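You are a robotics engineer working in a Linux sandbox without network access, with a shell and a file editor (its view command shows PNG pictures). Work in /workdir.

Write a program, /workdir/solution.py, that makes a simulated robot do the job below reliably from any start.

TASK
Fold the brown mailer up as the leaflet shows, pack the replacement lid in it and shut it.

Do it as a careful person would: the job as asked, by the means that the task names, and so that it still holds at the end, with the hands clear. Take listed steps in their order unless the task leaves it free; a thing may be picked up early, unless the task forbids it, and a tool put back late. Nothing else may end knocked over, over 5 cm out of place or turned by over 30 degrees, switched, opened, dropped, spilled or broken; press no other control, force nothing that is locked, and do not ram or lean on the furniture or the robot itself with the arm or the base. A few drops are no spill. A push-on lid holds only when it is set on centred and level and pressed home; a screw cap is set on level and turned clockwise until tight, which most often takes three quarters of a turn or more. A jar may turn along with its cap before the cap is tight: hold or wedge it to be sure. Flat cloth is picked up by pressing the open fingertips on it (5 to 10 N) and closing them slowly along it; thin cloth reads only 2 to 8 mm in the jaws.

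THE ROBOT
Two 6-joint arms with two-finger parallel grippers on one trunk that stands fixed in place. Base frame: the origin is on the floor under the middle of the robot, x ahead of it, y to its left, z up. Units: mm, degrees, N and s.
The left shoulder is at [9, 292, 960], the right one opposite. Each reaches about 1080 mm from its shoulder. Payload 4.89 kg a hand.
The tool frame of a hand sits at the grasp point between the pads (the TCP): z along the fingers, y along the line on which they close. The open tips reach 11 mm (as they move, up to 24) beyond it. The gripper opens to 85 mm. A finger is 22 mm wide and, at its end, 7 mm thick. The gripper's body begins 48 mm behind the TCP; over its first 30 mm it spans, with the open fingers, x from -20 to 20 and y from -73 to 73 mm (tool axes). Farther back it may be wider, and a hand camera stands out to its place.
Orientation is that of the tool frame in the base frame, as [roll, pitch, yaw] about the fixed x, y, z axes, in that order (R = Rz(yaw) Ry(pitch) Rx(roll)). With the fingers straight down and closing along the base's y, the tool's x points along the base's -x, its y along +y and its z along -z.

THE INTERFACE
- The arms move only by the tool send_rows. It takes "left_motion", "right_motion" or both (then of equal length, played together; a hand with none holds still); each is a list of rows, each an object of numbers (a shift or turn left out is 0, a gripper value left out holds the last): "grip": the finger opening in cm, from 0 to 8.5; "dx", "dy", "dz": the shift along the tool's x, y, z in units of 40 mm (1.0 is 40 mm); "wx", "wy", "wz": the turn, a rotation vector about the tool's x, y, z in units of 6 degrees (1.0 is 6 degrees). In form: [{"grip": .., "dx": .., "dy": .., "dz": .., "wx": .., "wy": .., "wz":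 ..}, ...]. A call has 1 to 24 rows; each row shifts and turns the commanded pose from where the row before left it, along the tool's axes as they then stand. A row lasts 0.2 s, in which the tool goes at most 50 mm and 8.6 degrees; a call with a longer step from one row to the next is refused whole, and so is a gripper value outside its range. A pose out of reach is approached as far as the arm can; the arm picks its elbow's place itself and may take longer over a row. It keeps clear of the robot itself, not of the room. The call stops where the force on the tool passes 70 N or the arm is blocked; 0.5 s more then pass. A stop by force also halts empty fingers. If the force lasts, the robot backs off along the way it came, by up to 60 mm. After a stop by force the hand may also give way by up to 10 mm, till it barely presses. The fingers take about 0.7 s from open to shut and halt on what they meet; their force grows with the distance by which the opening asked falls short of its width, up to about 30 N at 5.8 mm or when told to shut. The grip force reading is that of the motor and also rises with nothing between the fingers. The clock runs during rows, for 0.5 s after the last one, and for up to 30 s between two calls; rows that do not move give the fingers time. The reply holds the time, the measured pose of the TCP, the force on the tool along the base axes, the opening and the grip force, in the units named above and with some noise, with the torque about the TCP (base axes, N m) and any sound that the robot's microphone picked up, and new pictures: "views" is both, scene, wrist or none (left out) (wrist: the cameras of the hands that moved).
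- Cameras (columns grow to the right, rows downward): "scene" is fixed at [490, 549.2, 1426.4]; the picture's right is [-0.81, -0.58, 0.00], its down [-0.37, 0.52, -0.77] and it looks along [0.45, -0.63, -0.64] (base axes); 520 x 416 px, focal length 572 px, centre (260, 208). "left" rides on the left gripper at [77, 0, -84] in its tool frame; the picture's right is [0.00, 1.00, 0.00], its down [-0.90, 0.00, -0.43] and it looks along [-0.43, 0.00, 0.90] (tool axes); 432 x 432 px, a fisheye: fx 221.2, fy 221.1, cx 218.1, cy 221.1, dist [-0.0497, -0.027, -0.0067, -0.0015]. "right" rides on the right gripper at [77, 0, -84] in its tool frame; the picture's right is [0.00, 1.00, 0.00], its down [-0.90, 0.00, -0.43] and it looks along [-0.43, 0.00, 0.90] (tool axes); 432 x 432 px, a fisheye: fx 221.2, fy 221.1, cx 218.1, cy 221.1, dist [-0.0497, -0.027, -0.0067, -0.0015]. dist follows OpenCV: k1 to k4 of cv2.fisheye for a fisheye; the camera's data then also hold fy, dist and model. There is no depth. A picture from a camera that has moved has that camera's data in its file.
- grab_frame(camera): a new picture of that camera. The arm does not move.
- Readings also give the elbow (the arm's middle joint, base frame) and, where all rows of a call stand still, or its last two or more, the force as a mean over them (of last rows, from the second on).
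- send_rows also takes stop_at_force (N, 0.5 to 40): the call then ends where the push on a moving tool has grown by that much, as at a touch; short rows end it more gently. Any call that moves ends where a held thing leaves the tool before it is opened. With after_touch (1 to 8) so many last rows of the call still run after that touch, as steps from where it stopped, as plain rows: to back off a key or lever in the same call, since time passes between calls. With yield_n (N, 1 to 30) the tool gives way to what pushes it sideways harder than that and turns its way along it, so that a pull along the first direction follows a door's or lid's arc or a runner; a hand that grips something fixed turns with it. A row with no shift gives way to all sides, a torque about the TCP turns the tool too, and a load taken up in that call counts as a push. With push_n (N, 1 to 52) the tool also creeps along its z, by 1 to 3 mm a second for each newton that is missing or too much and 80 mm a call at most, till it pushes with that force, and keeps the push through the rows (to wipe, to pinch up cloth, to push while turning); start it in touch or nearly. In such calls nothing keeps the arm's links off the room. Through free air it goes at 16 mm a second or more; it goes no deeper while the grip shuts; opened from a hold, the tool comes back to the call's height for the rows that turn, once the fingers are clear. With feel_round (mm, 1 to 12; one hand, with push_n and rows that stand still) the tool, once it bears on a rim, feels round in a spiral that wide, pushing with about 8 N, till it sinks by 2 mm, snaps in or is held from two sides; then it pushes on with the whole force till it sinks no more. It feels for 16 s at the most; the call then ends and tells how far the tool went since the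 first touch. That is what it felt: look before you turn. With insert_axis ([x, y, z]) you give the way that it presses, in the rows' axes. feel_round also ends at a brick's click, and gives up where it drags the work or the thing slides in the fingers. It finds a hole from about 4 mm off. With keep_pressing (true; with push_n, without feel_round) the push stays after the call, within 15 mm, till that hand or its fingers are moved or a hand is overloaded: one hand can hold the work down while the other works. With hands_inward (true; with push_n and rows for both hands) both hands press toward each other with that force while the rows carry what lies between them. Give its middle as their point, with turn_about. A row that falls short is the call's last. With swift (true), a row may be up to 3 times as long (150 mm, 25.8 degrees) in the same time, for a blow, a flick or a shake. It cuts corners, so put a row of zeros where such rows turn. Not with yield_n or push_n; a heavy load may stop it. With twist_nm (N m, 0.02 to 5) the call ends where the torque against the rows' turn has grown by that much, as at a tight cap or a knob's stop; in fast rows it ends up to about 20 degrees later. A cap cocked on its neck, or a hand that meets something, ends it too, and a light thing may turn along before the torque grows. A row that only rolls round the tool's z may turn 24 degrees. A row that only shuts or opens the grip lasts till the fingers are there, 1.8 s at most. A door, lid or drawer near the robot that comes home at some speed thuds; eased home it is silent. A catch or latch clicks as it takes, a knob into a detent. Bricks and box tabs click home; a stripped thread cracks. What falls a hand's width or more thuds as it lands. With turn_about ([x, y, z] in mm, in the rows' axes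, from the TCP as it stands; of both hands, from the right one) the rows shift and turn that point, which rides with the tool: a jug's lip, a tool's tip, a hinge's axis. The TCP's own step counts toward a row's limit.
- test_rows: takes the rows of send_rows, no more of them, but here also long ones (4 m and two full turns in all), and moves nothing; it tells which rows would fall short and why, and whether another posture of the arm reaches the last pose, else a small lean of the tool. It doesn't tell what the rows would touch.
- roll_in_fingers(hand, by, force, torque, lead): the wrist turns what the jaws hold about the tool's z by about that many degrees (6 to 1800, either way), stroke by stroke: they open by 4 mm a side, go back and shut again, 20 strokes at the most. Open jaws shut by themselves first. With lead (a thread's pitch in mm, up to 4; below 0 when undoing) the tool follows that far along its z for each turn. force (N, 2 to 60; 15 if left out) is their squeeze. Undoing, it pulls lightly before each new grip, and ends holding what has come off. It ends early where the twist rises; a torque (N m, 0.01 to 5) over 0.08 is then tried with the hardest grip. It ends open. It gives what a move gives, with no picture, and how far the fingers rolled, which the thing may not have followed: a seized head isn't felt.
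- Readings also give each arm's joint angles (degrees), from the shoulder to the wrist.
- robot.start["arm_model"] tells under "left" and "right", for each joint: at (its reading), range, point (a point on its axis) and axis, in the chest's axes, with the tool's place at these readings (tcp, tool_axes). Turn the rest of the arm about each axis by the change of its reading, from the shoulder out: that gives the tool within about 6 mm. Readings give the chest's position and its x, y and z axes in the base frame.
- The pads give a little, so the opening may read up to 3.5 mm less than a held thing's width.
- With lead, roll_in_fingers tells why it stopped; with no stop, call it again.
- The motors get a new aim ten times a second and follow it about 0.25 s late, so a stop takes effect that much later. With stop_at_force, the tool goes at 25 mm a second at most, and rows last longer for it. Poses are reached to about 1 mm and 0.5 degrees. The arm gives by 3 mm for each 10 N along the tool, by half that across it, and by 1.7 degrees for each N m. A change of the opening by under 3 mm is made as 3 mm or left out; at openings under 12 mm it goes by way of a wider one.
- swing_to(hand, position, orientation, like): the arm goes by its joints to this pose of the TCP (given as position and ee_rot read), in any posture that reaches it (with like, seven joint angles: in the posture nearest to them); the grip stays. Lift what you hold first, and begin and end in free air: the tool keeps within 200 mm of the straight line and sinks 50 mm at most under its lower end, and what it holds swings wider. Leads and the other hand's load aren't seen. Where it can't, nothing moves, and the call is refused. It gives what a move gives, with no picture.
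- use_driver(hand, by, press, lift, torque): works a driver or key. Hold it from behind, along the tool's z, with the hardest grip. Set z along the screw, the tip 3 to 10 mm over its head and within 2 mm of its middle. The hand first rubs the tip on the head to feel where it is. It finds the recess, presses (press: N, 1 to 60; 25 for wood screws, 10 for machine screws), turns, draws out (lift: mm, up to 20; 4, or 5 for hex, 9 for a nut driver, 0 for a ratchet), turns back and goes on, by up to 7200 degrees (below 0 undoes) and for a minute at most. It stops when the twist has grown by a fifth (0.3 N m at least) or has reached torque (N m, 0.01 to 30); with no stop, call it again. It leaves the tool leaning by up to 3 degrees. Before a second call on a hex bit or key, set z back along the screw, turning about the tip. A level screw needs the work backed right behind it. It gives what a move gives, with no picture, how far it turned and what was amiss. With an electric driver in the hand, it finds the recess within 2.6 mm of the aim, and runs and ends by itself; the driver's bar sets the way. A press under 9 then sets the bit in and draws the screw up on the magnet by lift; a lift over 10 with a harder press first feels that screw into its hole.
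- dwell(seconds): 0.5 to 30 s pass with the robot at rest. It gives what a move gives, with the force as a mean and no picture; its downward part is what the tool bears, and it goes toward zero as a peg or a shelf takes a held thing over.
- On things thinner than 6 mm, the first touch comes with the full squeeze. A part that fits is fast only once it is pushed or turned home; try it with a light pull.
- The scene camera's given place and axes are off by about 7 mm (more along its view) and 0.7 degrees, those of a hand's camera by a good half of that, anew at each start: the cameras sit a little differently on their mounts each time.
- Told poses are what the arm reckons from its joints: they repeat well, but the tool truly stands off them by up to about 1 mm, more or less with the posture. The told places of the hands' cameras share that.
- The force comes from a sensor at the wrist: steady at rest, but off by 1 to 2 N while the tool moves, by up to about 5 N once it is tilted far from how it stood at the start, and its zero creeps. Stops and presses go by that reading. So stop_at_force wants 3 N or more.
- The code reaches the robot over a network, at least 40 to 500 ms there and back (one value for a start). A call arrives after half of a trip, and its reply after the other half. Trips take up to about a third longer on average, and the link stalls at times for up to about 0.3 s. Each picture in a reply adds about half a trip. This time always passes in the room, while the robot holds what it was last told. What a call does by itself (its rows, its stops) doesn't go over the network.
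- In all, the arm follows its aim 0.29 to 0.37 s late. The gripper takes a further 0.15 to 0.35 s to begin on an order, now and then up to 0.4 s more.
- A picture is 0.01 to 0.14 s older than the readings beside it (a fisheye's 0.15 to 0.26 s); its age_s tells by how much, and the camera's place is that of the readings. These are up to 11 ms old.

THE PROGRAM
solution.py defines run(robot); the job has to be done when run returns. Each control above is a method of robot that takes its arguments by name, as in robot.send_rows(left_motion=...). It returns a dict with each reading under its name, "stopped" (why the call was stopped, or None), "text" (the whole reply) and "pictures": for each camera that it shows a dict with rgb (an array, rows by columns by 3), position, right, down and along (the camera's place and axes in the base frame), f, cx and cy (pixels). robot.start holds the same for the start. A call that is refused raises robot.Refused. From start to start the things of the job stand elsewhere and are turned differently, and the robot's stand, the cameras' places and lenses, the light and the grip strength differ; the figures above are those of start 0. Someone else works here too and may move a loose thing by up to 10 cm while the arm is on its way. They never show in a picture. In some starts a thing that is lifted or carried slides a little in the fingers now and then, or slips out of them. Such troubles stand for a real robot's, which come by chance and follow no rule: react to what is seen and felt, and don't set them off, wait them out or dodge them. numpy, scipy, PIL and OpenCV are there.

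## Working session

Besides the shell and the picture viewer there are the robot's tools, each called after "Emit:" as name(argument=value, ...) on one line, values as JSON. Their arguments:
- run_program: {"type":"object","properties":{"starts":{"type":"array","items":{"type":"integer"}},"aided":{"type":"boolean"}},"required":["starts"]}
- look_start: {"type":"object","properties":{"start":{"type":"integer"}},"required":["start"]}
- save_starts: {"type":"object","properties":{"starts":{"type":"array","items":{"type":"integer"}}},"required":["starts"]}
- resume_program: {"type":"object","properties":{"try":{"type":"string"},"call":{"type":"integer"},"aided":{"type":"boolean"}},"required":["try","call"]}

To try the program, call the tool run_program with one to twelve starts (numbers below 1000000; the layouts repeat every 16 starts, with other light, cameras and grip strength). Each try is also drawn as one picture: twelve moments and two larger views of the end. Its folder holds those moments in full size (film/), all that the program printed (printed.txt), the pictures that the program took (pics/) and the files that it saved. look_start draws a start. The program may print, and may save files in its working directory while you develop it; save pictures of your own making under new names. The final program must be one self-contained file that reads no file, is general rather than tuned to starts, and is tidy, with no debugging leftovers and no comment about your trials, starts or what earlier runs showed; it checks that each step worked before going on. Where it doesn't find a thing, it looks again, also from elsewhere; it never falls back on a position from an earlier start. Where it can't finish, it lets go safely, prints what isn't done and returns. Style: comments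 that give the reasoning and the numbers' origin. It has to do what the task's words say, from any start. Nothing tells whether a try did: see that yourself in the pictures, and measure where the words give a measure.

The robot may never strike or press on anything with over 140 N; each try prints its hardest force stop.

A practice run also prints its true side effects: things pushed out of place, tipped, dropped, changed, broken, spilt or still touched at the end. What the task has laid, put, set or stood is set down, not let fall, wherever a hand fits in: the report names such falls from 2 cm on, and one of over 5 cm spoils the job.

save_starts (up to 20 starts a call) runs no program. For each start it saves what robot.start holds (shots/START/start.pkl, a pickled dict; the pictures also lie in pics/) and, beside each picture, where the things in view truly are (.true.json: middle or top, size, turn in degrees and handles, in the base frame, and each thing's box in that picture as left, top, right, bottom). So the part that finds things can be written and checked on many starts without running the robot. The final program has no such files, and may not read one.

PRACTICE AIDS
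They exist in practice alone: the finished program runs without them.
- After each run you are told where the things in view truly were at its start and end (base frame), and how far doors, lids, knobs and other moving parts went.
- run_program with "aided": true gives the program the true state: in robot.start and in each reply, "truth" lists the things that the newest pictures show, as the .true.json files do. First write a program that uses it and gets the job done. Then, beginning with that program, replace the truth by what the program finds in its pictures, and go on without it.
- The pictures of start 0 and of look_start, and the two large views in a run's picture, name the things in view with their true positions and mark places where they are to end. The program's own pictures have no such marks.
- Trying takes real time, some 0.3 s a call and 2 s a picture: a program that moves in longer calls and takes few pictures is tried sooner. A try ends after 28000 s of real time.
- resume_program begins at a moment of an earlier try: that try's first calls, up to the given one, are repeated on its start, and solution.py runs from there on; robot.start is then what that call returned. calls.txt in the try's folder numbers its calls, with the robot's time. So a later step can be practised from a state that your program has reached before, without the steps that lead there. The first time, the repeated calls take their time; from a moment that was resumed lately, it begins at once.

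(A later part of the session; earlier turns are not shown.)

```bash
cd /workdir && wc -l src/*.py && cat dev.py
```

```text
  139 src/a_geo.py
   99 src/b2_push.py
  146 src/b_motion.py
  267 src/c_vision.py
  904 src/d_job.py
 1555 total
import sys,glob,pickle
sys.path.insert(0,'/workdir')
for f in sorted(glob.glob('/workdir/src/*.py')): exec(compile(open(f).read(),f,'exec'))
np.set_printoptions(precision=1, suppress=True, linewidth=200)
def log(*a):
    with open('log.txt','a') as f: print(*a,file=f)
NAMES={'front wall':'front','back wall':'back','lid':'lid','tuck flap':'flap'}
for w,s in (('left',-1),('right',1)):
    for a,b in (('front ear','front ear'),('back ear','back ear'),('lid wing','wing'),('outer wall','outer'),('wall top','top'),('inner wall','inner')): NAMES[w+' '+a]=(b,s)
def short(k): return k if isinstance(k,str) else 'LxR'[k[1]+1]+''.join(w[0] for w in k[0].split())
def truth_of(rep):
    tr=rep.get('truth') or []
    if isinstance(tr,dict): tr=tr.get('things',[])
    return {t['name'].replace('brown mailer ',''):t for t in tr}
def true_frame(T,ang):
    A=[];Bp=[]
    for n,k in NAMES.items():
        if n not in T: continue
        par=PANELS[k][0]; ok=True; q=par
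        while q!='base':
            ok&=q in ang; q=PANELS[q][0]
        if not ok or (not isinstance(k,str) and k[0] in('front ear','back ear','wing')): continue
        A.append(on_panel(par,ang,*PANELS[k][1])[:2]); Bp.append(T[n]['pivot'][:2])
    m=T.get('brown mailer')
    if m is None and len(A)<2: return None
    y0=0
    if m: A.append([0,0]); Bp.append(m['centre'][:2]); y0=m['yaw']
    A=np.array(A);Bp=np.array(Bp,float)
    def res(v):
        r=(A@turn(Z,v[2])[:2,:2].T+v[:2]-Bp).ravel()
        return np.append(r,wrap(v[2]-y0) if m else 0)
    return Frame(*least_squares(res,[*Bp.mean(0),y0]).x)
class Dev(Job):
    quiet=(); only=()
    brief=('push from','survey','flat ','item ')
    def __init__(s,robot):
        s.T={}; s.ang={}; s.n=0; s.data=[]; s.states={}; s.recent=set(); s.k=0; s.carrying=False
        super().__init__(robot); s.note(robot.start); s.n=0
    def note(s,rep):
        s.n+=1
        T=truth_of(rep)
        for nm in ('replacement lid',):
            if nm in T and nm in s.T and np.linalg.norm(np.subtract(T[nm]['centre'],s.T[nm]['centre']))>8 and not s.carrying: log('   MOVED',nm,s.T[nm]['centre'],T[nm]['centre'])
        if 'replacement lid' in T: s.carrying=False
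        if T: s.recent|=set(T); s.T.update(T); s.fresh=T; s.ang.update({NAMES[n]:t['now'] for n,t in T.items() if n in NAMES})
        if rep.get('stopped') and 'changed by as much' not in rep['stopped']: log('   STOP',rep['stopped'][:120])
        for l in rep.get('text','').split('\n'):
            if any(w in l.lower() for w in ('sound','click','thud','short','heard')): log('   TEXT',l[:160])
        return super().note(rep)
    def truth(s,cams=('scene','left','right')):
        T={}
        for c in cams:
            rep=s.note(s.robot.grab_frame(camera=c)); T.update(truth_of(rep))
        return T,{NAMES[n]:t['now'] for n,t in T.items() if n in NAMES}
    def mark(s,what):
        if any(q in what for q in s.quiet) or (s.only and not any(q in what for q in s.only)): return
        if any(q in what for q in s.brief): return log('#%d'%s.n,what)
        T,ang=s.truth(); f=true_frame(T,ang)
        off='' if f is None else '%s %.1f'%(s.box.into(f.origin)[:2],wrap(f.yaw-s.box.yaw))
        tl=T.get('brown mailer',{}).get('tilt',0)
        log('#%d %s: off %s%s |'%(s.n,what,off,' tilt %d z%s'%(tl,[T[k]['pivot'][2] for k in('front wall','back wall','left outer wall','right outer wall') if k in T]) if tl else ''),' '.join('%s=%.0f'%(short(k),v) for k,v in sorted(ang.items(),key=lambda kv:short(kv[0])) if abs(v)>1.5),'|',
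            ' '.join('%s F%s w%.1f'%(h.name[0],np.round(h.force).astype(int),h.read('gripper_width')) for h in s.hands.values()))
    def record(s,tag,views):
        f=true_frame({k:v for k,v in s.T.items() if k in s.recent},s.ang)
        s.data.append(dict(tag=tag,views=[(v.name,v.picture) for v in views],box=f and (*f.origin[:2],f.yaw),prior=(*s.box.origin[:2],s.box.yaw),folds=dict(s.ang),fresh=[NAMES[k] for k in s.recent if k in NAMES],item=s.T.get('replacement lid'),mounts=dict(s.mounts)))
        pickle.dump(s.data,open('data.pkl','wb'))
    def find_box(s,aims):
        s.recent=set(); prior=s.box
        try: return super().find_box(aims)
        finally:
            s.record('box',s.views); s.data[-1].update(prior=(*prior.origin[:2],prior.yaw),aims=aims,known=dict(s.aims)); pickle.dump(s.data,open('data.pkl','wb'))
    def done(s,what,new,ok):
        k=s.k
        d=s.data[-1]; f=Frame(*d['box']) if d['box'] else None
        log('#%d %s %d %s | m %s | err %s | bench %s |'%(s.n,'DONE' if ok else 'FAILED',k,what[:14],' '.join('%.2f'%f.match for f in s.fits),f and np.append(f.into(s.box.origin)[:2],wrap(s.box.yaw-f.yaw)),np.append(s.bench.into(s.box.origin)[:2],wrap(s.box.yaw-s.bench.yaw))),
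            ' '.join('%s=%.0f(%s)'%(short(n),s.folds[n],'%.0f'%s.ang[n] if n in d['fresh'] else '?') for n in new))
        s.k+=bool(ok); s.state(s.k)
    def fold(s,first):
        s.k=first
        for st in s.plan()[:first]: s.aims.update(st[3])
        if not s.views: s.views=[s.view('scene')]
        for st in s.plan()[first:]: s.carry_out(*st)
    def state(s,k):
        s.states[s.n]=dict(k=k,box=(*s.box.origin[:2],s.box.yaw),bench=(*s.bench.origin[:2],s.bench.yaw),item=(*s.item.origin[:2],s.item.yaw),m=s.m,mounts=dict(s.mounts),error=s.far.error,folds=dict(s.folds))
        pickle.dump(s.states,open('states.pkl','wb'))
    def match_arms(s):
        super().match_arms(); log('#%d READY bench'%s.n,s.bench.origin,s.bench.yaw); s.state(0)
    def restore(s,run,n):
        d=pickle.load(open(f'/workdir/runs/{run}/states.pkl','rb'))[n]
        s.box,s.bench,s.item=(Frame(*d[k]) for k in('box','bench','item')); s.m=d['m']; s.mounts=d['mounts']; s.far.error=d['error']; s.folds=d['folds']; s.far.sync(); s.n=n; s.to_do=['']*20
        return d['k']
    def carry_item(s,*a):
        super().carry_item(*a); s.carrying=True
    def item_off(s):
        t=s.T.get('replacement lid')
        if not t: return None
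        f=Frame(*t['centre'][:2],t['yaw']).moved(7); return np.append(f.into(s.item.origin)[:2],wrap(s.item.yaw-f.yaw))
    def find_item(s):
        super().find_item(); log('   item',s.item_off(),'at',s.bench.into(s.item.origin)[:2])
    def measure_item(s,h):
        r=super().measure_item(h); log('   meas',r,s.item_off()); return r
def probe(j,hand,tip,R,w=0):
    p,R0=hand.aim; Re=j.box.axes@R; pe=j.box.out(tip)-Re[:,2]*tip_length(w)
    row=dict(zip(('dx','dy','dz','wx','wy','wz'),map(float,[*R0.T@(pe-p)/40,*np.degrees(Rotation.from_matrix(R0.T@Re).as_rotvec())/6])))
    return j.robot.test_rows(**{hand.name+'_motion':[row]})['text'],pe,Re
```

```bash
cd /workdir && cat src/d_job.py
```

```text
# ---------------------------------------------------------------- the job

BENCH_DEPTH = 35.0  # the base's middle lies this far behind the table's edge, so that 22 mm of the side walls overhang
SHUTTING_DEPTH = 36.0  # for packing and shutting the box is slid this much further in, wholly onto the table
ITEM_WIDTH = 59.0


class Job:
    def __init__(self, robot):
        self.robot, self.readings, self.box = robot, dict(robot.start), Frame()
        self.hands = {-1: Hand(self, 'left'), 1: Hand(self, 'right')}
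        self.m = -1  # the side of the arm that is nearer to the work
        self.bench = self.item = self.gap_to_clutter = None
        self.aims, self.folds, self.views, self.clicks, self.to_do = {}, {}, [], 0, []
        self.mounts = {camera: np.zeros(6) for camera in ('scene', 'left', 'right')}

    def note(self, reply):
        self.clicks += sum(line.count('click') for line in reply.get('text', '').splitlines() if line.startswith('heard'))
        self.readings.update(reply)
        return reply

    def mark(self, what):
        pass

    @property
    def near(self):
        return self.hands[self.m]

    @property
    def far(self):
        return self.hands[-self.m]

    def arm_base(self, s):
        """The place of the arm's first, upright axis."""
        return vec(*self.robot.start['arm_model'][self.hands[s].name]['point'][0][:2], TABLE)

    def reach(self, s, point):
        return np.linalg.norm(np.asarray(point)[..., :2] - self.arm_base(s)[:2], axis=-1)

    def nearest_arm(self, point):
        return min(self.hands, key=lambda s: self.reach(s, point))

    def toward_arm(self, s, point):
        return unit((self.box.into(self.arm_base(s)) - point) * [1, 1, 0])

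    def rest(self, s):
        """Takes a hand up and out of the other's way."""
        base = self.arm_base(s)
        way = turn(Z, -35 * s) @ unit(self.bench.origin - base) if s == self.m else turn(Z, 10 * s) @ self.bench.axes[:, 1]
        place = self.box.into(base + 510 * way)
        self.hands[s].travel((place + 280 * Z, leaning(0, Y, self.toward_arm(s, place))))

    # ------------------------------------------------------------ looking

    def view(self, camera):
        picture = self.note(self.robot.grab_frame(camera=camera))['pictures'][camera]
        error = self.far.error if camera == self.far.name else 0
        return View(camera, {**picture, 'position': picture['position'] - error}, self.mounts[camera])

    def look(self, s, eye, target, side):
        """A picture from eye; the tool points along the line of sight, which keeps the fingers off the target."""
        hand, z = self.hands[s], unit(target - eye)
        x = unit(side - z * (side @ z))
        hand.travel((eye - 77 * x + (84 + tip_length(0)) * z, np.column_stack([x, np.cross(z, x), z]), 0))
        self.note(self.robot.dwell(seconds=0.5))  # a picture is up to 0.26 s older than its camera's place
        return self.view(hand.name)

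    def look_down(self, s, point, height=350, turned=0):
        """From straight above a point, or as near to that as the arm gets with ease."""
        toward, far = self.toward_arm(s, point), self.reach(s, self.box.out(point))
        eye = vec(*point[:2], height) + toward * (far - np.clip(far, 360, 900 - 0.38 * height))
        return self.look(s, eye, eye - Z, turn(Z, turned) @ toward)

    def look_at_box(self, from_behind):
        """Slanting pictures from above the box's left and right; only from behind does a lid that is just ajar show."""
        views = [self.look(self.m, vec(x * self.m, 0, 372), vec(0, 10, 60), -Y) for x in (-130, 170)]
        if from_behind:
            views.append(self.look(self.m, vec(self.m * 40, 160, 235), vec(self.m * 40, 90, 0), self.m * X))
        return views

    def survey(self):
        """Finds the blank and the table's edge, and shares out the arms' roles."""
        views = [View(*named) for named in self.robot.start['pictures'].items()]
        for rise, turned in ((100, 0), (0, 60), (0, -120), (0, 60)):
            box, score = search_blank(views, (500, 0), 1100)
            edge = table_edge(views, box.out([*MIDDLE, 0])) if score > 0.8 else None
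            if edge:
                break
            for hand in self.hands.values():
                hand.travel((hand.tip + rise * Z, turn(Z, turned) @ hand.axes))
            views = [self.view(camera) for camera in self.mounts]
        else:
            raise Trouble('the blank was not found on the table')
        self.box = box
        self.m = 1 if edge.into(self.arm_base(1) - self.arm_base(-1) + edge.origin)[1] > 100 else -1
        self.choose_bench(edge)
        self.rest(-self.m)
        views = [self.look_down(self.m, vec(*MIDDLE, 0), *how) for how in ((400, 0), (300, -80), (260, 80))]
        box, score = search_blank(views[-1:], self.box.origin, 400)
        fit = Fit(views, box, calibrate=True)
        self.mark(f'survey {score:.2f} {fit.match:.2f} {fit.mount}')
        if fit.match > 0.6:
            self.mounts[self.near.name] = fit.mount
        self.find_flat_blank()
        views = [View(view.name, view.picture, self.mounts[view.name]) for view in views]
        self.gap_to_clutter = clutter_map(views, self.box, self.bench)

    def match_arms(self):
        """Each arm reckons its place 1 to 3 mm wrong; the far one learns the difference from its own view of the blank."""
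        self.find_box({})
        s, target = -self.m, vec(0, 20, 0)
        toward = self.toward_arm(s, target)
        aside = toward * np.clip(self.reach(s, self.box.origin) - 740, 0, 200)
        fit = Fit([self.look(s, target + aside + height * Z, target, turn(Z, turned) @ toward)
                   for height, turned in ((330, 0), (300, -70), (260, 70))], self.box, calibrate=True)
        self.mark(f'survey far {fit.match:.2f} {fit.box.origin - self.box.origin} {fit.mount}')
        if fit.match > 0.6 and np.linalg.norm(fit.box.origin - self.box.origin) < 7:
            self.far.error, self.mounts[self.far.name] = fit.box.origin - self.box.origin, fit.mount
            self.far.sync()
        self.rest(s)

    def find_box(self, aims):
        """Measures the box's pose and folds; True if these have come to aims, {fold: (angle, tolerance)}."""
        known = {**self.aims, **aims}
        doubts = {name: tolerance / 2 for name, (_, tolerance) in known.items()}
        # The step may have worked in part, or not at all.
        guesses = [{name: share * angle + (1 - share) * self.aims.get(name, [0])[0] for name, (angle, _) in known.items()}
                   for share in ((1, 0.65, 0.3, 0) if aims else (1,))]
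        for enough in (0.75, 0.7, 0.6):
            self.views = self.look_at_box(from_behind=known.get('lid', [0])[0] > 80)
            fits = [Fit(self.views, self.box, folds, doubts) for folds in guesses]
            self.fits = fits  # DEV
            fit = max(fits, key=lambda f: f.match + 0.03 * (f is fits[0]))
            if fit.match > enough:
                self.box, self.folds = fit.box, fit.folds
                self.rest(self.m)
                return all(abs(fit.folds[name] - angle) < tolerance for name, (angle, tolerance) in aims.items())
            self.mark(f'trouble lost {fit.match:.2f}')
            fits = [Fit(self.views, search_box(self.views, self.box, folds), folds, doubts) for folds in guesses[::3]]
            self.box = max(fits + [fit], key=lambda f: f.match).box
        raise Trouble('the box is not seen as it should be')

    def choose_bench(self, edge):
        """The working place: at the table's edge, well between the arms, some 530 mm from the nearer one's axis."""
        (x, y, _), far = edge.into(self.arm_base(self.m)), edge.into(self.arm_base(-self.m))
        aside = np.clip(np.sqrt(max(530 ** 2 - (BENCH_DEPTH - y) ** 2, 0)), 175, abs(far[0] - x) - 175)
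        self.bench = edge.moved(x - self.m * aside, BENCH_DEPTH)

    def find_flat_blank(self):
        """Measures the blank and, in the same picture, the table's edge."""
        for height, turned in ((350, 0), (350, 0), (420, 60), (420, -60)):
            view = self.look_down(self.m, vec(*MIDDLE, 0), height, turned)
            box, score = search_blank([view], self.box.origin, 400)
            fit = Fit([view], box)
            self.mark(f'flat {score:.2f} {fit.match:.2f}')
            if fit.match > 0.7:
                self.box = fit.box
                edge = table_edge([view], self.box.out([*MIDDLE, 0]))
                if edge and abs(wrap(edge.yaw - self.bench.yaw)) < 3:
                    self.choose_bench(edge)
                return
            box, score = search_blank([view, self.view('scene')], (500, 0), 1100)
            if score > 0.8:
                self.box = box
        raise Trouble('the blank was lost from sight')

    def find_item(self):
        """Finds the replacement lid roughly, anywhere along the table."""
        views = [self.view(camera) for camera in self.mounts]
        for x in (-self.m * 250, self.m * 250, -self.m * 550, 0, None):
            self.item, score = max((search_item(view, self.box.origin, 900, 4) for view in views), key=lambda f: f[1])
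            self.mark(f'item {score:.2f}')
            if score > 1.2:
                return
            if x is not None:
                point = self.box.into(self.bench.out([x, 120, 0]))
                s = self.nearest_arm(self.box.out(point))
                self.rest(-s)
                views = [self.look_down(s, point, 420)]
                self.rest(s)
                views.append(self.view('scene'))
        raise Trouble('the replacement lid was not found')

    def measure_item(self, s):
        """Two close pictures with the hand turned either way: in their mean the camera's own offset cancels."""
        point, found = self.box.into(self.item.origin), []
        for turned in (-80, 80):
            item, score = search_item(self.look_down(s, point, 340, turned), self.item.origin, 200, 2)
            self.mark(f'item close {score:.2f}')
            if score < 1.3:
                return False
            found.append(item)
        self.item = item.moved(*item.into(found[0].origin)[:2] / 2)
        return np.linalg.norm(found[0].origin - item.origin) < 30

    # ------------------------------------------------------------ bringing the blank to the table's edge

    def box_on_bench(self):
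        return vec(*self.bench.into(self.box.origin)[:2], wrap(self.box.yaw - self.bench.yaw))

    def place_blank(self):
        """Pushes the blank by its edges until it lies at the bench frame."""
        bases = {s: self.bench.into(self.arm_base(s))[:2] for s in self.hands}
        item, slack, useless = self.bench.into(self.item.origin)[:2], 1.0, np.zeros(len(PUSHES), bool)
        for _ in range(22):
            pose = self.box_on_bench()
            self.mark(f'push from {pose}')
            if abs(pose[0]) < 14 and abs(pose[1]) + 2.4 * abs(pose[2]) < 5.5:
                return
            # The blank keeps its distance from other things, or at least comes no nearer to them.
            item_room = min(65.0, gap_to_blank(pose, item) - 3)
            clutter_room = min(25.0, self.gap_to_clutter(carried(pose, RIM)).min())

            def fingers(start):
                return carried(start, PUSH_POINTS), carried(chained(start, PUSH_STEPS[:, 1]), PUSH_POINTS)

            def reaches(s, start):
                far = np.linalg.norm(np.array(fingers(start)) - bases[s], axis=-1)
                return (far.min(0) > 340) & (far.max(0) < 900)

            def allowed(start):
                poses, (first, last) = chained(start, PUSH_STEPS), fingers(start)
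                fine = self.gap_to_clutter(carried(poses[..., None, :], RIM)).min(-1) >= clutter_room
                fine &= carried(poses, MIDDLE)[..., 1] > 60 - BENCH_DEPTH  # well short of tipping off the table
                fine &= gap_to_blank(poses, item) > item_room
                # A fingertip that works below the table top must not meet the table's edge.
                on_or_off = (first[:, 1] > 15 - BENCH_DEPTH) | (np.maximum(first, last)[:, 1] < -30 - BENCH_DEPTH)
                free = (np.linalg.norm(first - item, axis=-1) > 80) & (self.gap_to_clutter(first) > 50)
                return fine.all(-1) & on_or_off & free & ~useless & (reaches(1, start) | reaches(-1, start))

            i = plan_push(pose, allowed)
            if i is None:
                break
            (edge, skew, length), before = PUSHES[i], self.box
            if reaches(self.m, pose)[i]:
                self.push_blank(self.m, edge, skew, length + slack)
            else:
                self.rest(self.m)
                self.push_blank(-self.m, edge, skew, length + slack)
                self.rest(-self.m)
            self.box = self.box.moved(*PUSH_STEPS[i, 1])
            self.find_flat_blank()
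            gone = (before.into(self.box.out([*edge[:2], 0]))[:2] - edge[:2]) @ heading(edge[2])
            if length < 10:  # what a short push fell short by is added to the next
                slack = np.clip(slack + 0.6 * (length - gone), 0, 5)
            else:  # an edge at which a push came to nothing is left alone until another has moved the blank
                useless = (useless | (PUSH_POINTS == edge[:2]).all(1)) & (gone < 0.3 * length)
        raise Trouble('the blank could not be slid to the edge of the table')

    def push_blank(self, s, edge, skew, length):
        hand, point, inward = self.hands[s], vec(*edge[:2], 0.4), vec(*heading(edge[2]), 0)
        if self.bench.into(self.box.out(point))[1] < -BENCH_DEPTH:
            point[2] = -7  # overhanging card droops
        # One of the shut fingers' four flat sides faces the edge: the one that leaves the camera toward the arm.
        k = max(range(4), key=lambda k: turn(Z, 90 * k) @ inward @ self.toward_arm(s, point))
        R = leaning(0, Y, turn(Z, 90 * k) @ inward)
        tip = point - inward * (6.5 if k % 2 else 11)
        start = tip - 9 * inward
        hand.travel((start + 110 * Z, R, 0), (start + 48 * Z, R))
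        if hand.feel(-48 * Z, 3) and hand.true_tip[2] > start[2] + 1.4:
            hand.shift(110 * Z, 30)  # it has come down on the blank, which is not where it was
            return
        way = [(tip, R)]
        for n in steps(0, length, 12)[1:]:
            step = slide(edge, skew, n)
            way.append((np.append(carried(step, tip), tip[2]), turn(Z, step[2]) @ R))
        hand.work(way, 8, 3)
        end, R = way[-1]
        clear = end - 5 * turn(Z, step[2]) @ inward
        hand.work([(clear, R), (clear + 110 * Z, R)], 30)

    # ------------------------------------------------------------ the replacement lid

    def take_item(self, s, lean, ahead):
        """Takes the lid by its round wall, across its lever, with the hand leant about toward ahead.

        Gives the lid's place in the tool's axes, or None.
        """
        hand, middle = self.hands[s], self.box.into(self.item.origin)
        lever = turn(Z, self.item.yaw - self.box.yaw) @ X
< truncated lines 283-600 >
...meet the base.  Pinched right behind them they slide on, and prise the top strip up.
            for z in np.arange(12, 19, 0.7):
                width = float(hand.read('gripper_width'))
                if width < 12:
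                    break
                tip, R, _ = pad(1, 96.5, z, 0, width - 2)
                hand.work([(tip, R, max(width - 6, 0))] * 4, 3, 2)
            self.mark('tabs over')
            hand.work([pad(-1, 87, 20, -2, 24), pad(-1, 87, 29, -2, 24)], 2)
            if self.clicks < 2:  # the inner pad alone wipes down the wall, and so draws the tabs into their slots
                hand.bear(side * X, 12, 16)
                hand.shift(-19 * Z, 2)
            self.mark('tabs in')
            hand.work([pad(-1, 80, 12, 0, 24), pad(-1, 78, 80, 0, 24)], 12)
            R = leaning(-6, side * X, -Y)
            for y in (0, -28, 28):
                hand.travel((vec(side * 86, y, 82), R, 0), (vec(side * 86, y, 70), R))
                hand.feel(-14 * Z, 3)
                hand.bear(-Z, 18, 14)
                self.mark(f'pressed {self.clicks}')
                hand.shift(25 * Z)
                if self.clicks != 1:
                    break
            hand.travel(waiting)
            if self.clicks >= 2:
                break
        else:
            raise Trouble('the tabs of a side wall did not click home')
        if second:
            self.let_go_wall(-s)
        else:
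            self.let_go_base(-s)
        self.rest(s)

    def fold_wing(self, side):
        """One finger sweeps the wing round, the other comes behind the lid, and the jaws squeeze the two together."""
        s = self.worker(side)
        hand, (Q, t) = self.hands[s], placed('lid', {'back': 89, 'lid': -6})

        def pose(angle, behind=None, out=0):
            """The front pad's leading corner is 40 mm out on the wing, 52 mm above the lid's crease."""
            lean = np.radians(np.interp(angle, [20, 110], [25, 47]))  # the palm has to pass the lid's edge
            along = -vec(side * np.sin(lean), np.cos(lean), 0)  # in the flat blank's axes
            inward = vec(-side * np.cos(lean), np.sin(lean), 0)
            R = Q @ np.column_stack([inward, np.cross(along, inward), along])
            x, z = turn(Z, angle)[:2, :2] @ [40, -CARD / 2] + [WING_X + out, CARD / 2]
            width = 54 if behind is None else z + behind
            return Q @ (vec(side * x, LID_Y + 52, z - width / 2) - 11 * inward) + t, R, width

        waiting = vec(side * 200, 80, 250), leaning(15, side * X, -side * X), 54
        hand.travel(waiting)
        self.steady_base(-s, -side * 12)
        start = pose(-45)
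        hand.travel((start[0] + vec(side * 40, 0, 70), *start[1:]), start)
        hand.work([pose(a) for a in steps(-45, 45, 10)], 6)
        self.mark('wing half')
        hand.work([pose(a) for a in steps(45, 92, 10)], 6)
        self.mark('wing square')
        squeeze = [pose(*p) for p in ((100, 6), (112, 2), (125, 1), (138, 0), (150, 0), (161, 0))]
        hand.work(squeeze, 4)
        self.note(self.robot.dwell(seconds=9))
        self.mark('wing held')
        hand.work([pose(125, 3), pose(100, 8), pose(75), pose(60, out=30)], 8)
        self.mark('wing done')
        hand.travel(waiting)
        self.let_go_base(-s)
        self.rest(s)

    def fold_flap(self):
        """Pinches the flap from above and folds it; the lid leans back meanwhile, as the hand cannot turn that far."""
        m, hand = self.m, self.near

        def pose(lid, flap, width, above=24):
            Q, t = placed('flap', {'back': 89, 'lid': lid, 'flap': flap})
            R = Q @ np.column_stack([m * X, np.cross(-Y, m * X), -Y])
            return Q @ vec(m * 40, FLAP_Y + above, CARD / 2) + t, R, width

        waiting = pose(-6, 3, 60, 95)
        hand.travel(waiting)
        self.grip_wall(-m, -m)
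        hand.travel(pose(-6, self.folds['flap'], 60, 95), pose(-6, self.folds['flap'], 60))
        hand.work([pose(-6, 3, 0)] * 2)
        if not 1 < hand.read('gripper_width') < 5:
            raise Trouble('the flap is not between the fingers')
        self.mark('flap pinched')
        hand.work([pose(-6 - 60 * k, 3 + 113 * k, 0) for k in steps(0, 1, 0.08)], 6)
        self.note(self.robot.dwell(seconds=9))
        self.mark('flap held')
        hand.work([pose(-66 + 74 * k, 116 - 70 * k, 0) for k in steps(0, 1, 0.08)], 6)
        self.note(self.robot.dwell(seconds=8))  # just past upright, the lid forgets that it was bent back
        self.mark('flap eased')
        hand.work([pose(-2, 54, 0), pose(-2, 54, 40), pose(-2, 54, 40, 80)], 10)
        self.mark('flap done')
        hand.travel(waiting)
        inward = SHUTTING_DEPTH - self.box_on_bench()[1]
        self.far.work([(self.far.tip + inward * Y, self.far.axes)] * 2, 4)
        self.box = self.box.moved(0, inward)
        self.let_go_wall(-m)
        self.rest(m)

    def packed(self):
        return min(item_in_box(view, self.box) for view in self.views) > 0.5

    def pack_item(self):
        R = leaning(17, -Y, -Y)  # leaning, the hand passes under the flap
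        for _ in range(6):
            if self.packed():
                return
            self.find_item()
            s, side = self.nearest_arm(self.item.origin), np.sign(self.box.into(self.item.origin)[0])
            # An arm that reaches across the box lifts its wrist over the flap by leaning outward or not at all.
            hand, ahead = self.hands[s], turn(Z, 30 * side * (side != s)) @ -Y
            held = self.take_item(s, 17, ahead) if self.measure_item(s) else None
            if held is not None:
                # It is carried low, and over the table all the way; it comes in from the side, in front of the wing.
                (x, y, z), place = hand.tip, vec(0, -2, CARD) - R @ held
                rise, passing = (14, R) if side == s else (23, leaning(0, Y, -Y))
                way = [(vec(x, y, z + rise), hand.axes), (vec(side * max(abs(x), 200), y, z + rise), passing),
                       (vec(side * 170, -40, z + rise), passing)]
                way += [(place + by, R) for by in ((side * 165, -43, 76), (0, -43, 76), (0, -8, 74), (0, 0, 45), (0, 0, 14))]
                self.carry_item(s, way, ITEM_WIDTH + 14)
                hand.work([(hand.tip + vec(0, -60, 130), hand.axes)], 25)
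            self.rest(s)
            self.find_box({})
            self.mark(f'item in box {[item_in_box(view, self.box) for view in self.views]}')
        raise Trouble('the replacement lid could not be put in the box')

    def lid_pose(self, ajar, flap, on_flap=0.0):
        """The point of the outer face that far along the flap from its crease, with the lid ajar by that angle."""
        return on_panel('flap', {'back': 90, 'lid': 90 - ajar, 'flap': flap}, 0, FLAP_Y + on_flap, 0)

    def lower_lid(self):
        """Brings the lid down with the flap outside, so that it stays half shut.

        The fingertips bear on the flap next to its crease, so steeply that the box neither slides nor tips.
        """
        hand, R = self.near, leaning(0, Y, -Y)

        def pose(ajar):
            """The tips' front edge is on the flap; when that has come level, they cover the ridge."""
            edge, ridge = self.lid_pose(ajar, 62, 12.5), self.lid_pose(ajar, 0)
            return vec(0, min(edge[1] + 10, ridge[1] + (-2 if ajar < 62 else 9)), max(edge[2], ridge[2] + 1)), R

        first = pose(104)[0]
        hand.travel((first + 100 * Z, R, 0), (first + 15 * Z, R))
        hand.work([pose(a) for a in steps(104, 60, 5)], 5)
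        self.mark('lid 60')
        hand.work([pose(a) for a in steps(60, 14, 5)], 5)
        self.note(self.robot.dwell(seconds=9))
        self.mark('lid 14')
        hand.work([pose(a) for a in steps(14, 55, 8)], 6)
        hand.shift(60 * Z, 20)
        self.mark('lid lowered')

    def tuck_flap(self):
        """One hand backs the box; the edge of the other's front pad curls the flap in over the front wall."""
        m, back, front = self.m, self.near, self.far
        R = leaning(18, vec(m * 0.82, 0.57, 0), m * X)  # leaning aside keeps its elbow off the other wrist
        points = finger_points(0) @ R.T
        stop = vec(0, BACK_Y + CARD / 2, 46) - min(points[points[:, 2] < 14], key=lambda p: p[1])
        around = [(stop + vec(m * 30, 30, 160), R), (stop + 20 * Y + 20 * Z, R), (stop + 8 * Y, R), (stop, R)]
        back.travel(*around)
        self.mark('backed')
        R = leaning(25, -Y, -Y)

        def pose(ajar, flap):
            return self.lid_pose(ajar, flap, 35) + 10 * R[:, 0], R

        def on_lid(ajar):
            return on_panel('lid', {'back': 90, 'lid': 90 - ajar}, 0, FLAP_Y - 8, 0) - 10 * R[:, 0], R

        aside = vec(-m * 150, -110, 190), R, 36
        front.travel(aside)
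        if self.folds['lid'] < 70:
            first = pose(52, 55)
            front.travel((first[0] + vec(-m * 90, -20, 10), R), first)
            front.work([pose(*p) for p in ((42, 64), (35, 70), (32, 77), (31, 86), (32, 97), (34, 109), (28, 109), (24, 107))], 3)
            front.work([(front.tip + vec(0, -14, 3), R), (front.tip + vec(0, -14, 58), R)], 8)
        front.work([on_lid(32)], 8)
        self.mark('tucked')
        front.work([on_lid(a) for a in steps(32, 5, 5)], 4)
        self.mark('nearly shut')
        front.feel(-18 * Z, 4)
        self.mark(f'touch {front.true_tip - on_lid(0)[0]}')
        front.bear(-Z, 6, 10)
        self.note(self.robot.dwell(seconds=9))
        self.mark(f'pressed {front.true_tip - on_lid(0)[0]}')
        front.shift(15 * Z, 3)
        self.mark('released')
        front.work([(front.tip + vec(0, -20, 60), R), aside], 30)
        self.rest(-m)
        back.travel(*around[::-1])
        self.rest(m)

    # ------------------------------------------------------------ the whole

    def plan(self):
        """The leaflet's steps: (what, method, arguments, {fold: (angle that it should leave, tolerance)})."""
        m = self.m

        def sides(part, angle, tolerance, which=(-1, 1)):
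            return {(part, s): (angle, tolerance) for s in which}

        def ears(s, wall):
            return {**sides('front ear', 89, 25, [s]), **sides('back ear', 89, 25, [s]), 'front': wall, 'back': wall}

        def rolled(s):
            return {('outer', s): (90, 5), ('top', s): (95, 8), ('inner', s): (85, 8), 'front': (89.5, 4), 'back': (89.5, 4)}

        return [
            ('raising the back wall', self.raise_back, [],
             {'back': (88, 12), 'lid': (-9, 16), 'flap': (3, 20), **sides('back ear', -22, 25)}),
            ('raising the front wall', self.raise_front, [], {'front': (88, 12), **sides('front ear', -22, 25)}),
            ('folding the first ears in', self.fold_ears, [-m, False], ears(-m, (81, 16))),
            ('folding the other ears in', self.fold_ears, [m, True], ears(m, (89, 8))),
            *[('raising a side wall', self.raise_side, [s], sides('outer', 46, 14, [s])) for s in (m, -m)],
            *[('rolling a side wall in', self.roll_side, [s, s == m], rolled(s)) for s in (-m, m)],
            *[('folding a wing', self.fold_wing, [s], sides('wing', 95, 16, [s])) for s in (-m, m)],
            ('folding the tuck flap', self.fold_flap, [], {'lid': (-5, 16), 'flap': (54, 16)}),
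            ('packing the replacement lid', self.pack_item, [], {}),
            ('lowering the lid', self.lower_lid, [], {'lid': (45, 14), 'flap': (66, 20)}),
            ('tucking the flap in', self.tuck_flap, [], {'lid': (91, 6), 'flap': (88, 20)}),
        ]

    def back_off(self):
        """Lets go of the card and draws both hands back along their fingers."""
        for hand in self.hands.values():
            width = float(hand.read('gripper_width'))
            if width > hand.opening + 1:
                hand.grip(min(width + 20, 85))
        for s, hand in self.hands.items():
            hand.sync()
            if hand.tip[2] < 200:
                hand.follow([(hand.tip - 140 * hand.axes[:, 2], hand.axes)], 10)
            if self.bench:
                self.rest(s)

    def prepare(self):
        """Brings the blank to the bench, and the replacement lid out of its way."""
        self.park_item()
        self.place_blank()
        if self.park_item():
            self.place_blank()

    def reseat_box(self):
        """Puts a box that has strayed back on the bench: the flat blank by pushes, later on by its front wall."""
        depth = SHUTTING_DEPTH * (self.aims.get('flap', [0])[0] > 30)
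        for _ in range(3):
            x, y, yaw = self.box_on_bench() - [0, depth, 0]
            if abs(x) < 35 and abs(y) + 2.4 * abs(yaw) < (40 if ('outer', -self.m) in self.aims else 18):
                return
            self.mark(f'trouble strayed {x:.0f} {y:.0f} {yaw:.0f}')
            if max(self.folds.get('back', 0), self.folds.get('flap', 0)) < 10:
                self.prepare()
            elif 'front' in self.aims and not self.packed():
                hand, R = self.near, leaning(0, Y, self.m * X)
                tip = on_panel('front', self.folds, self.m * 30, FRONT_Y - 24)
                hand.travel((tip + 150 * Z, R, 40), (tip + 50 * Z, R))
                if not hand.feel(-50 * Z, 4):
                    hand.work([(tip, R, 0)] * 2)
                    self.box = self.bench.moved(0, depth)
                    hand.work([(tip, R)] * 2, 5, 2)
                hand.work([(hand.tip, R, 40), (hand.tip + 150 * Z, R)], 20)
            else:
                return
            self.find_box({})

    def carry_out(self, what, step, how, aims):
        """Does a step, and does it again unless the pictures then show its folds at their aims."""
        for _ in range(3):
            try:
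                self.reseat_box()
                step(*how)
                done = self.find_box(aims)
            except Trouble as trouble:
                print(f'While {what}: {trouble}.')
                self.mark(f'trouble {trouble}')
                self.back_off()
                # Ears and the packing do not show in the box's outline, so they are done again in any case.
                done = self.find_box(aims) and step not in (self.fold_ears, self.pack_item)
            self.done(what, aims, done)  # DEV
            if done:
                return self.aims.update(aims)
        raise Trouble('it failed three times')

    def finish(self):
        self.to_do = ['bringing the blank to the edge of the table'] + [what for what, *_ in self.plan()]
        self.survey()
        self.prepare()
        self.match_arms()
        for step in self.plan():
            del self.to_do[0]
            self.carry_out(*step)


def run(robot):
    job = Job(robot)
    try:
        job.finish()
    except (Trouble, robot.Refused) as trouble:
        print(f'Stopped, as {trouble}.  Not done: {"; ".join(job.to_do)}.')
        try:
            job.back_off()
        except (Trouble, robot.Refused) as trouble:
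            print(f'The hands may not be clear: {trouble}.')
```

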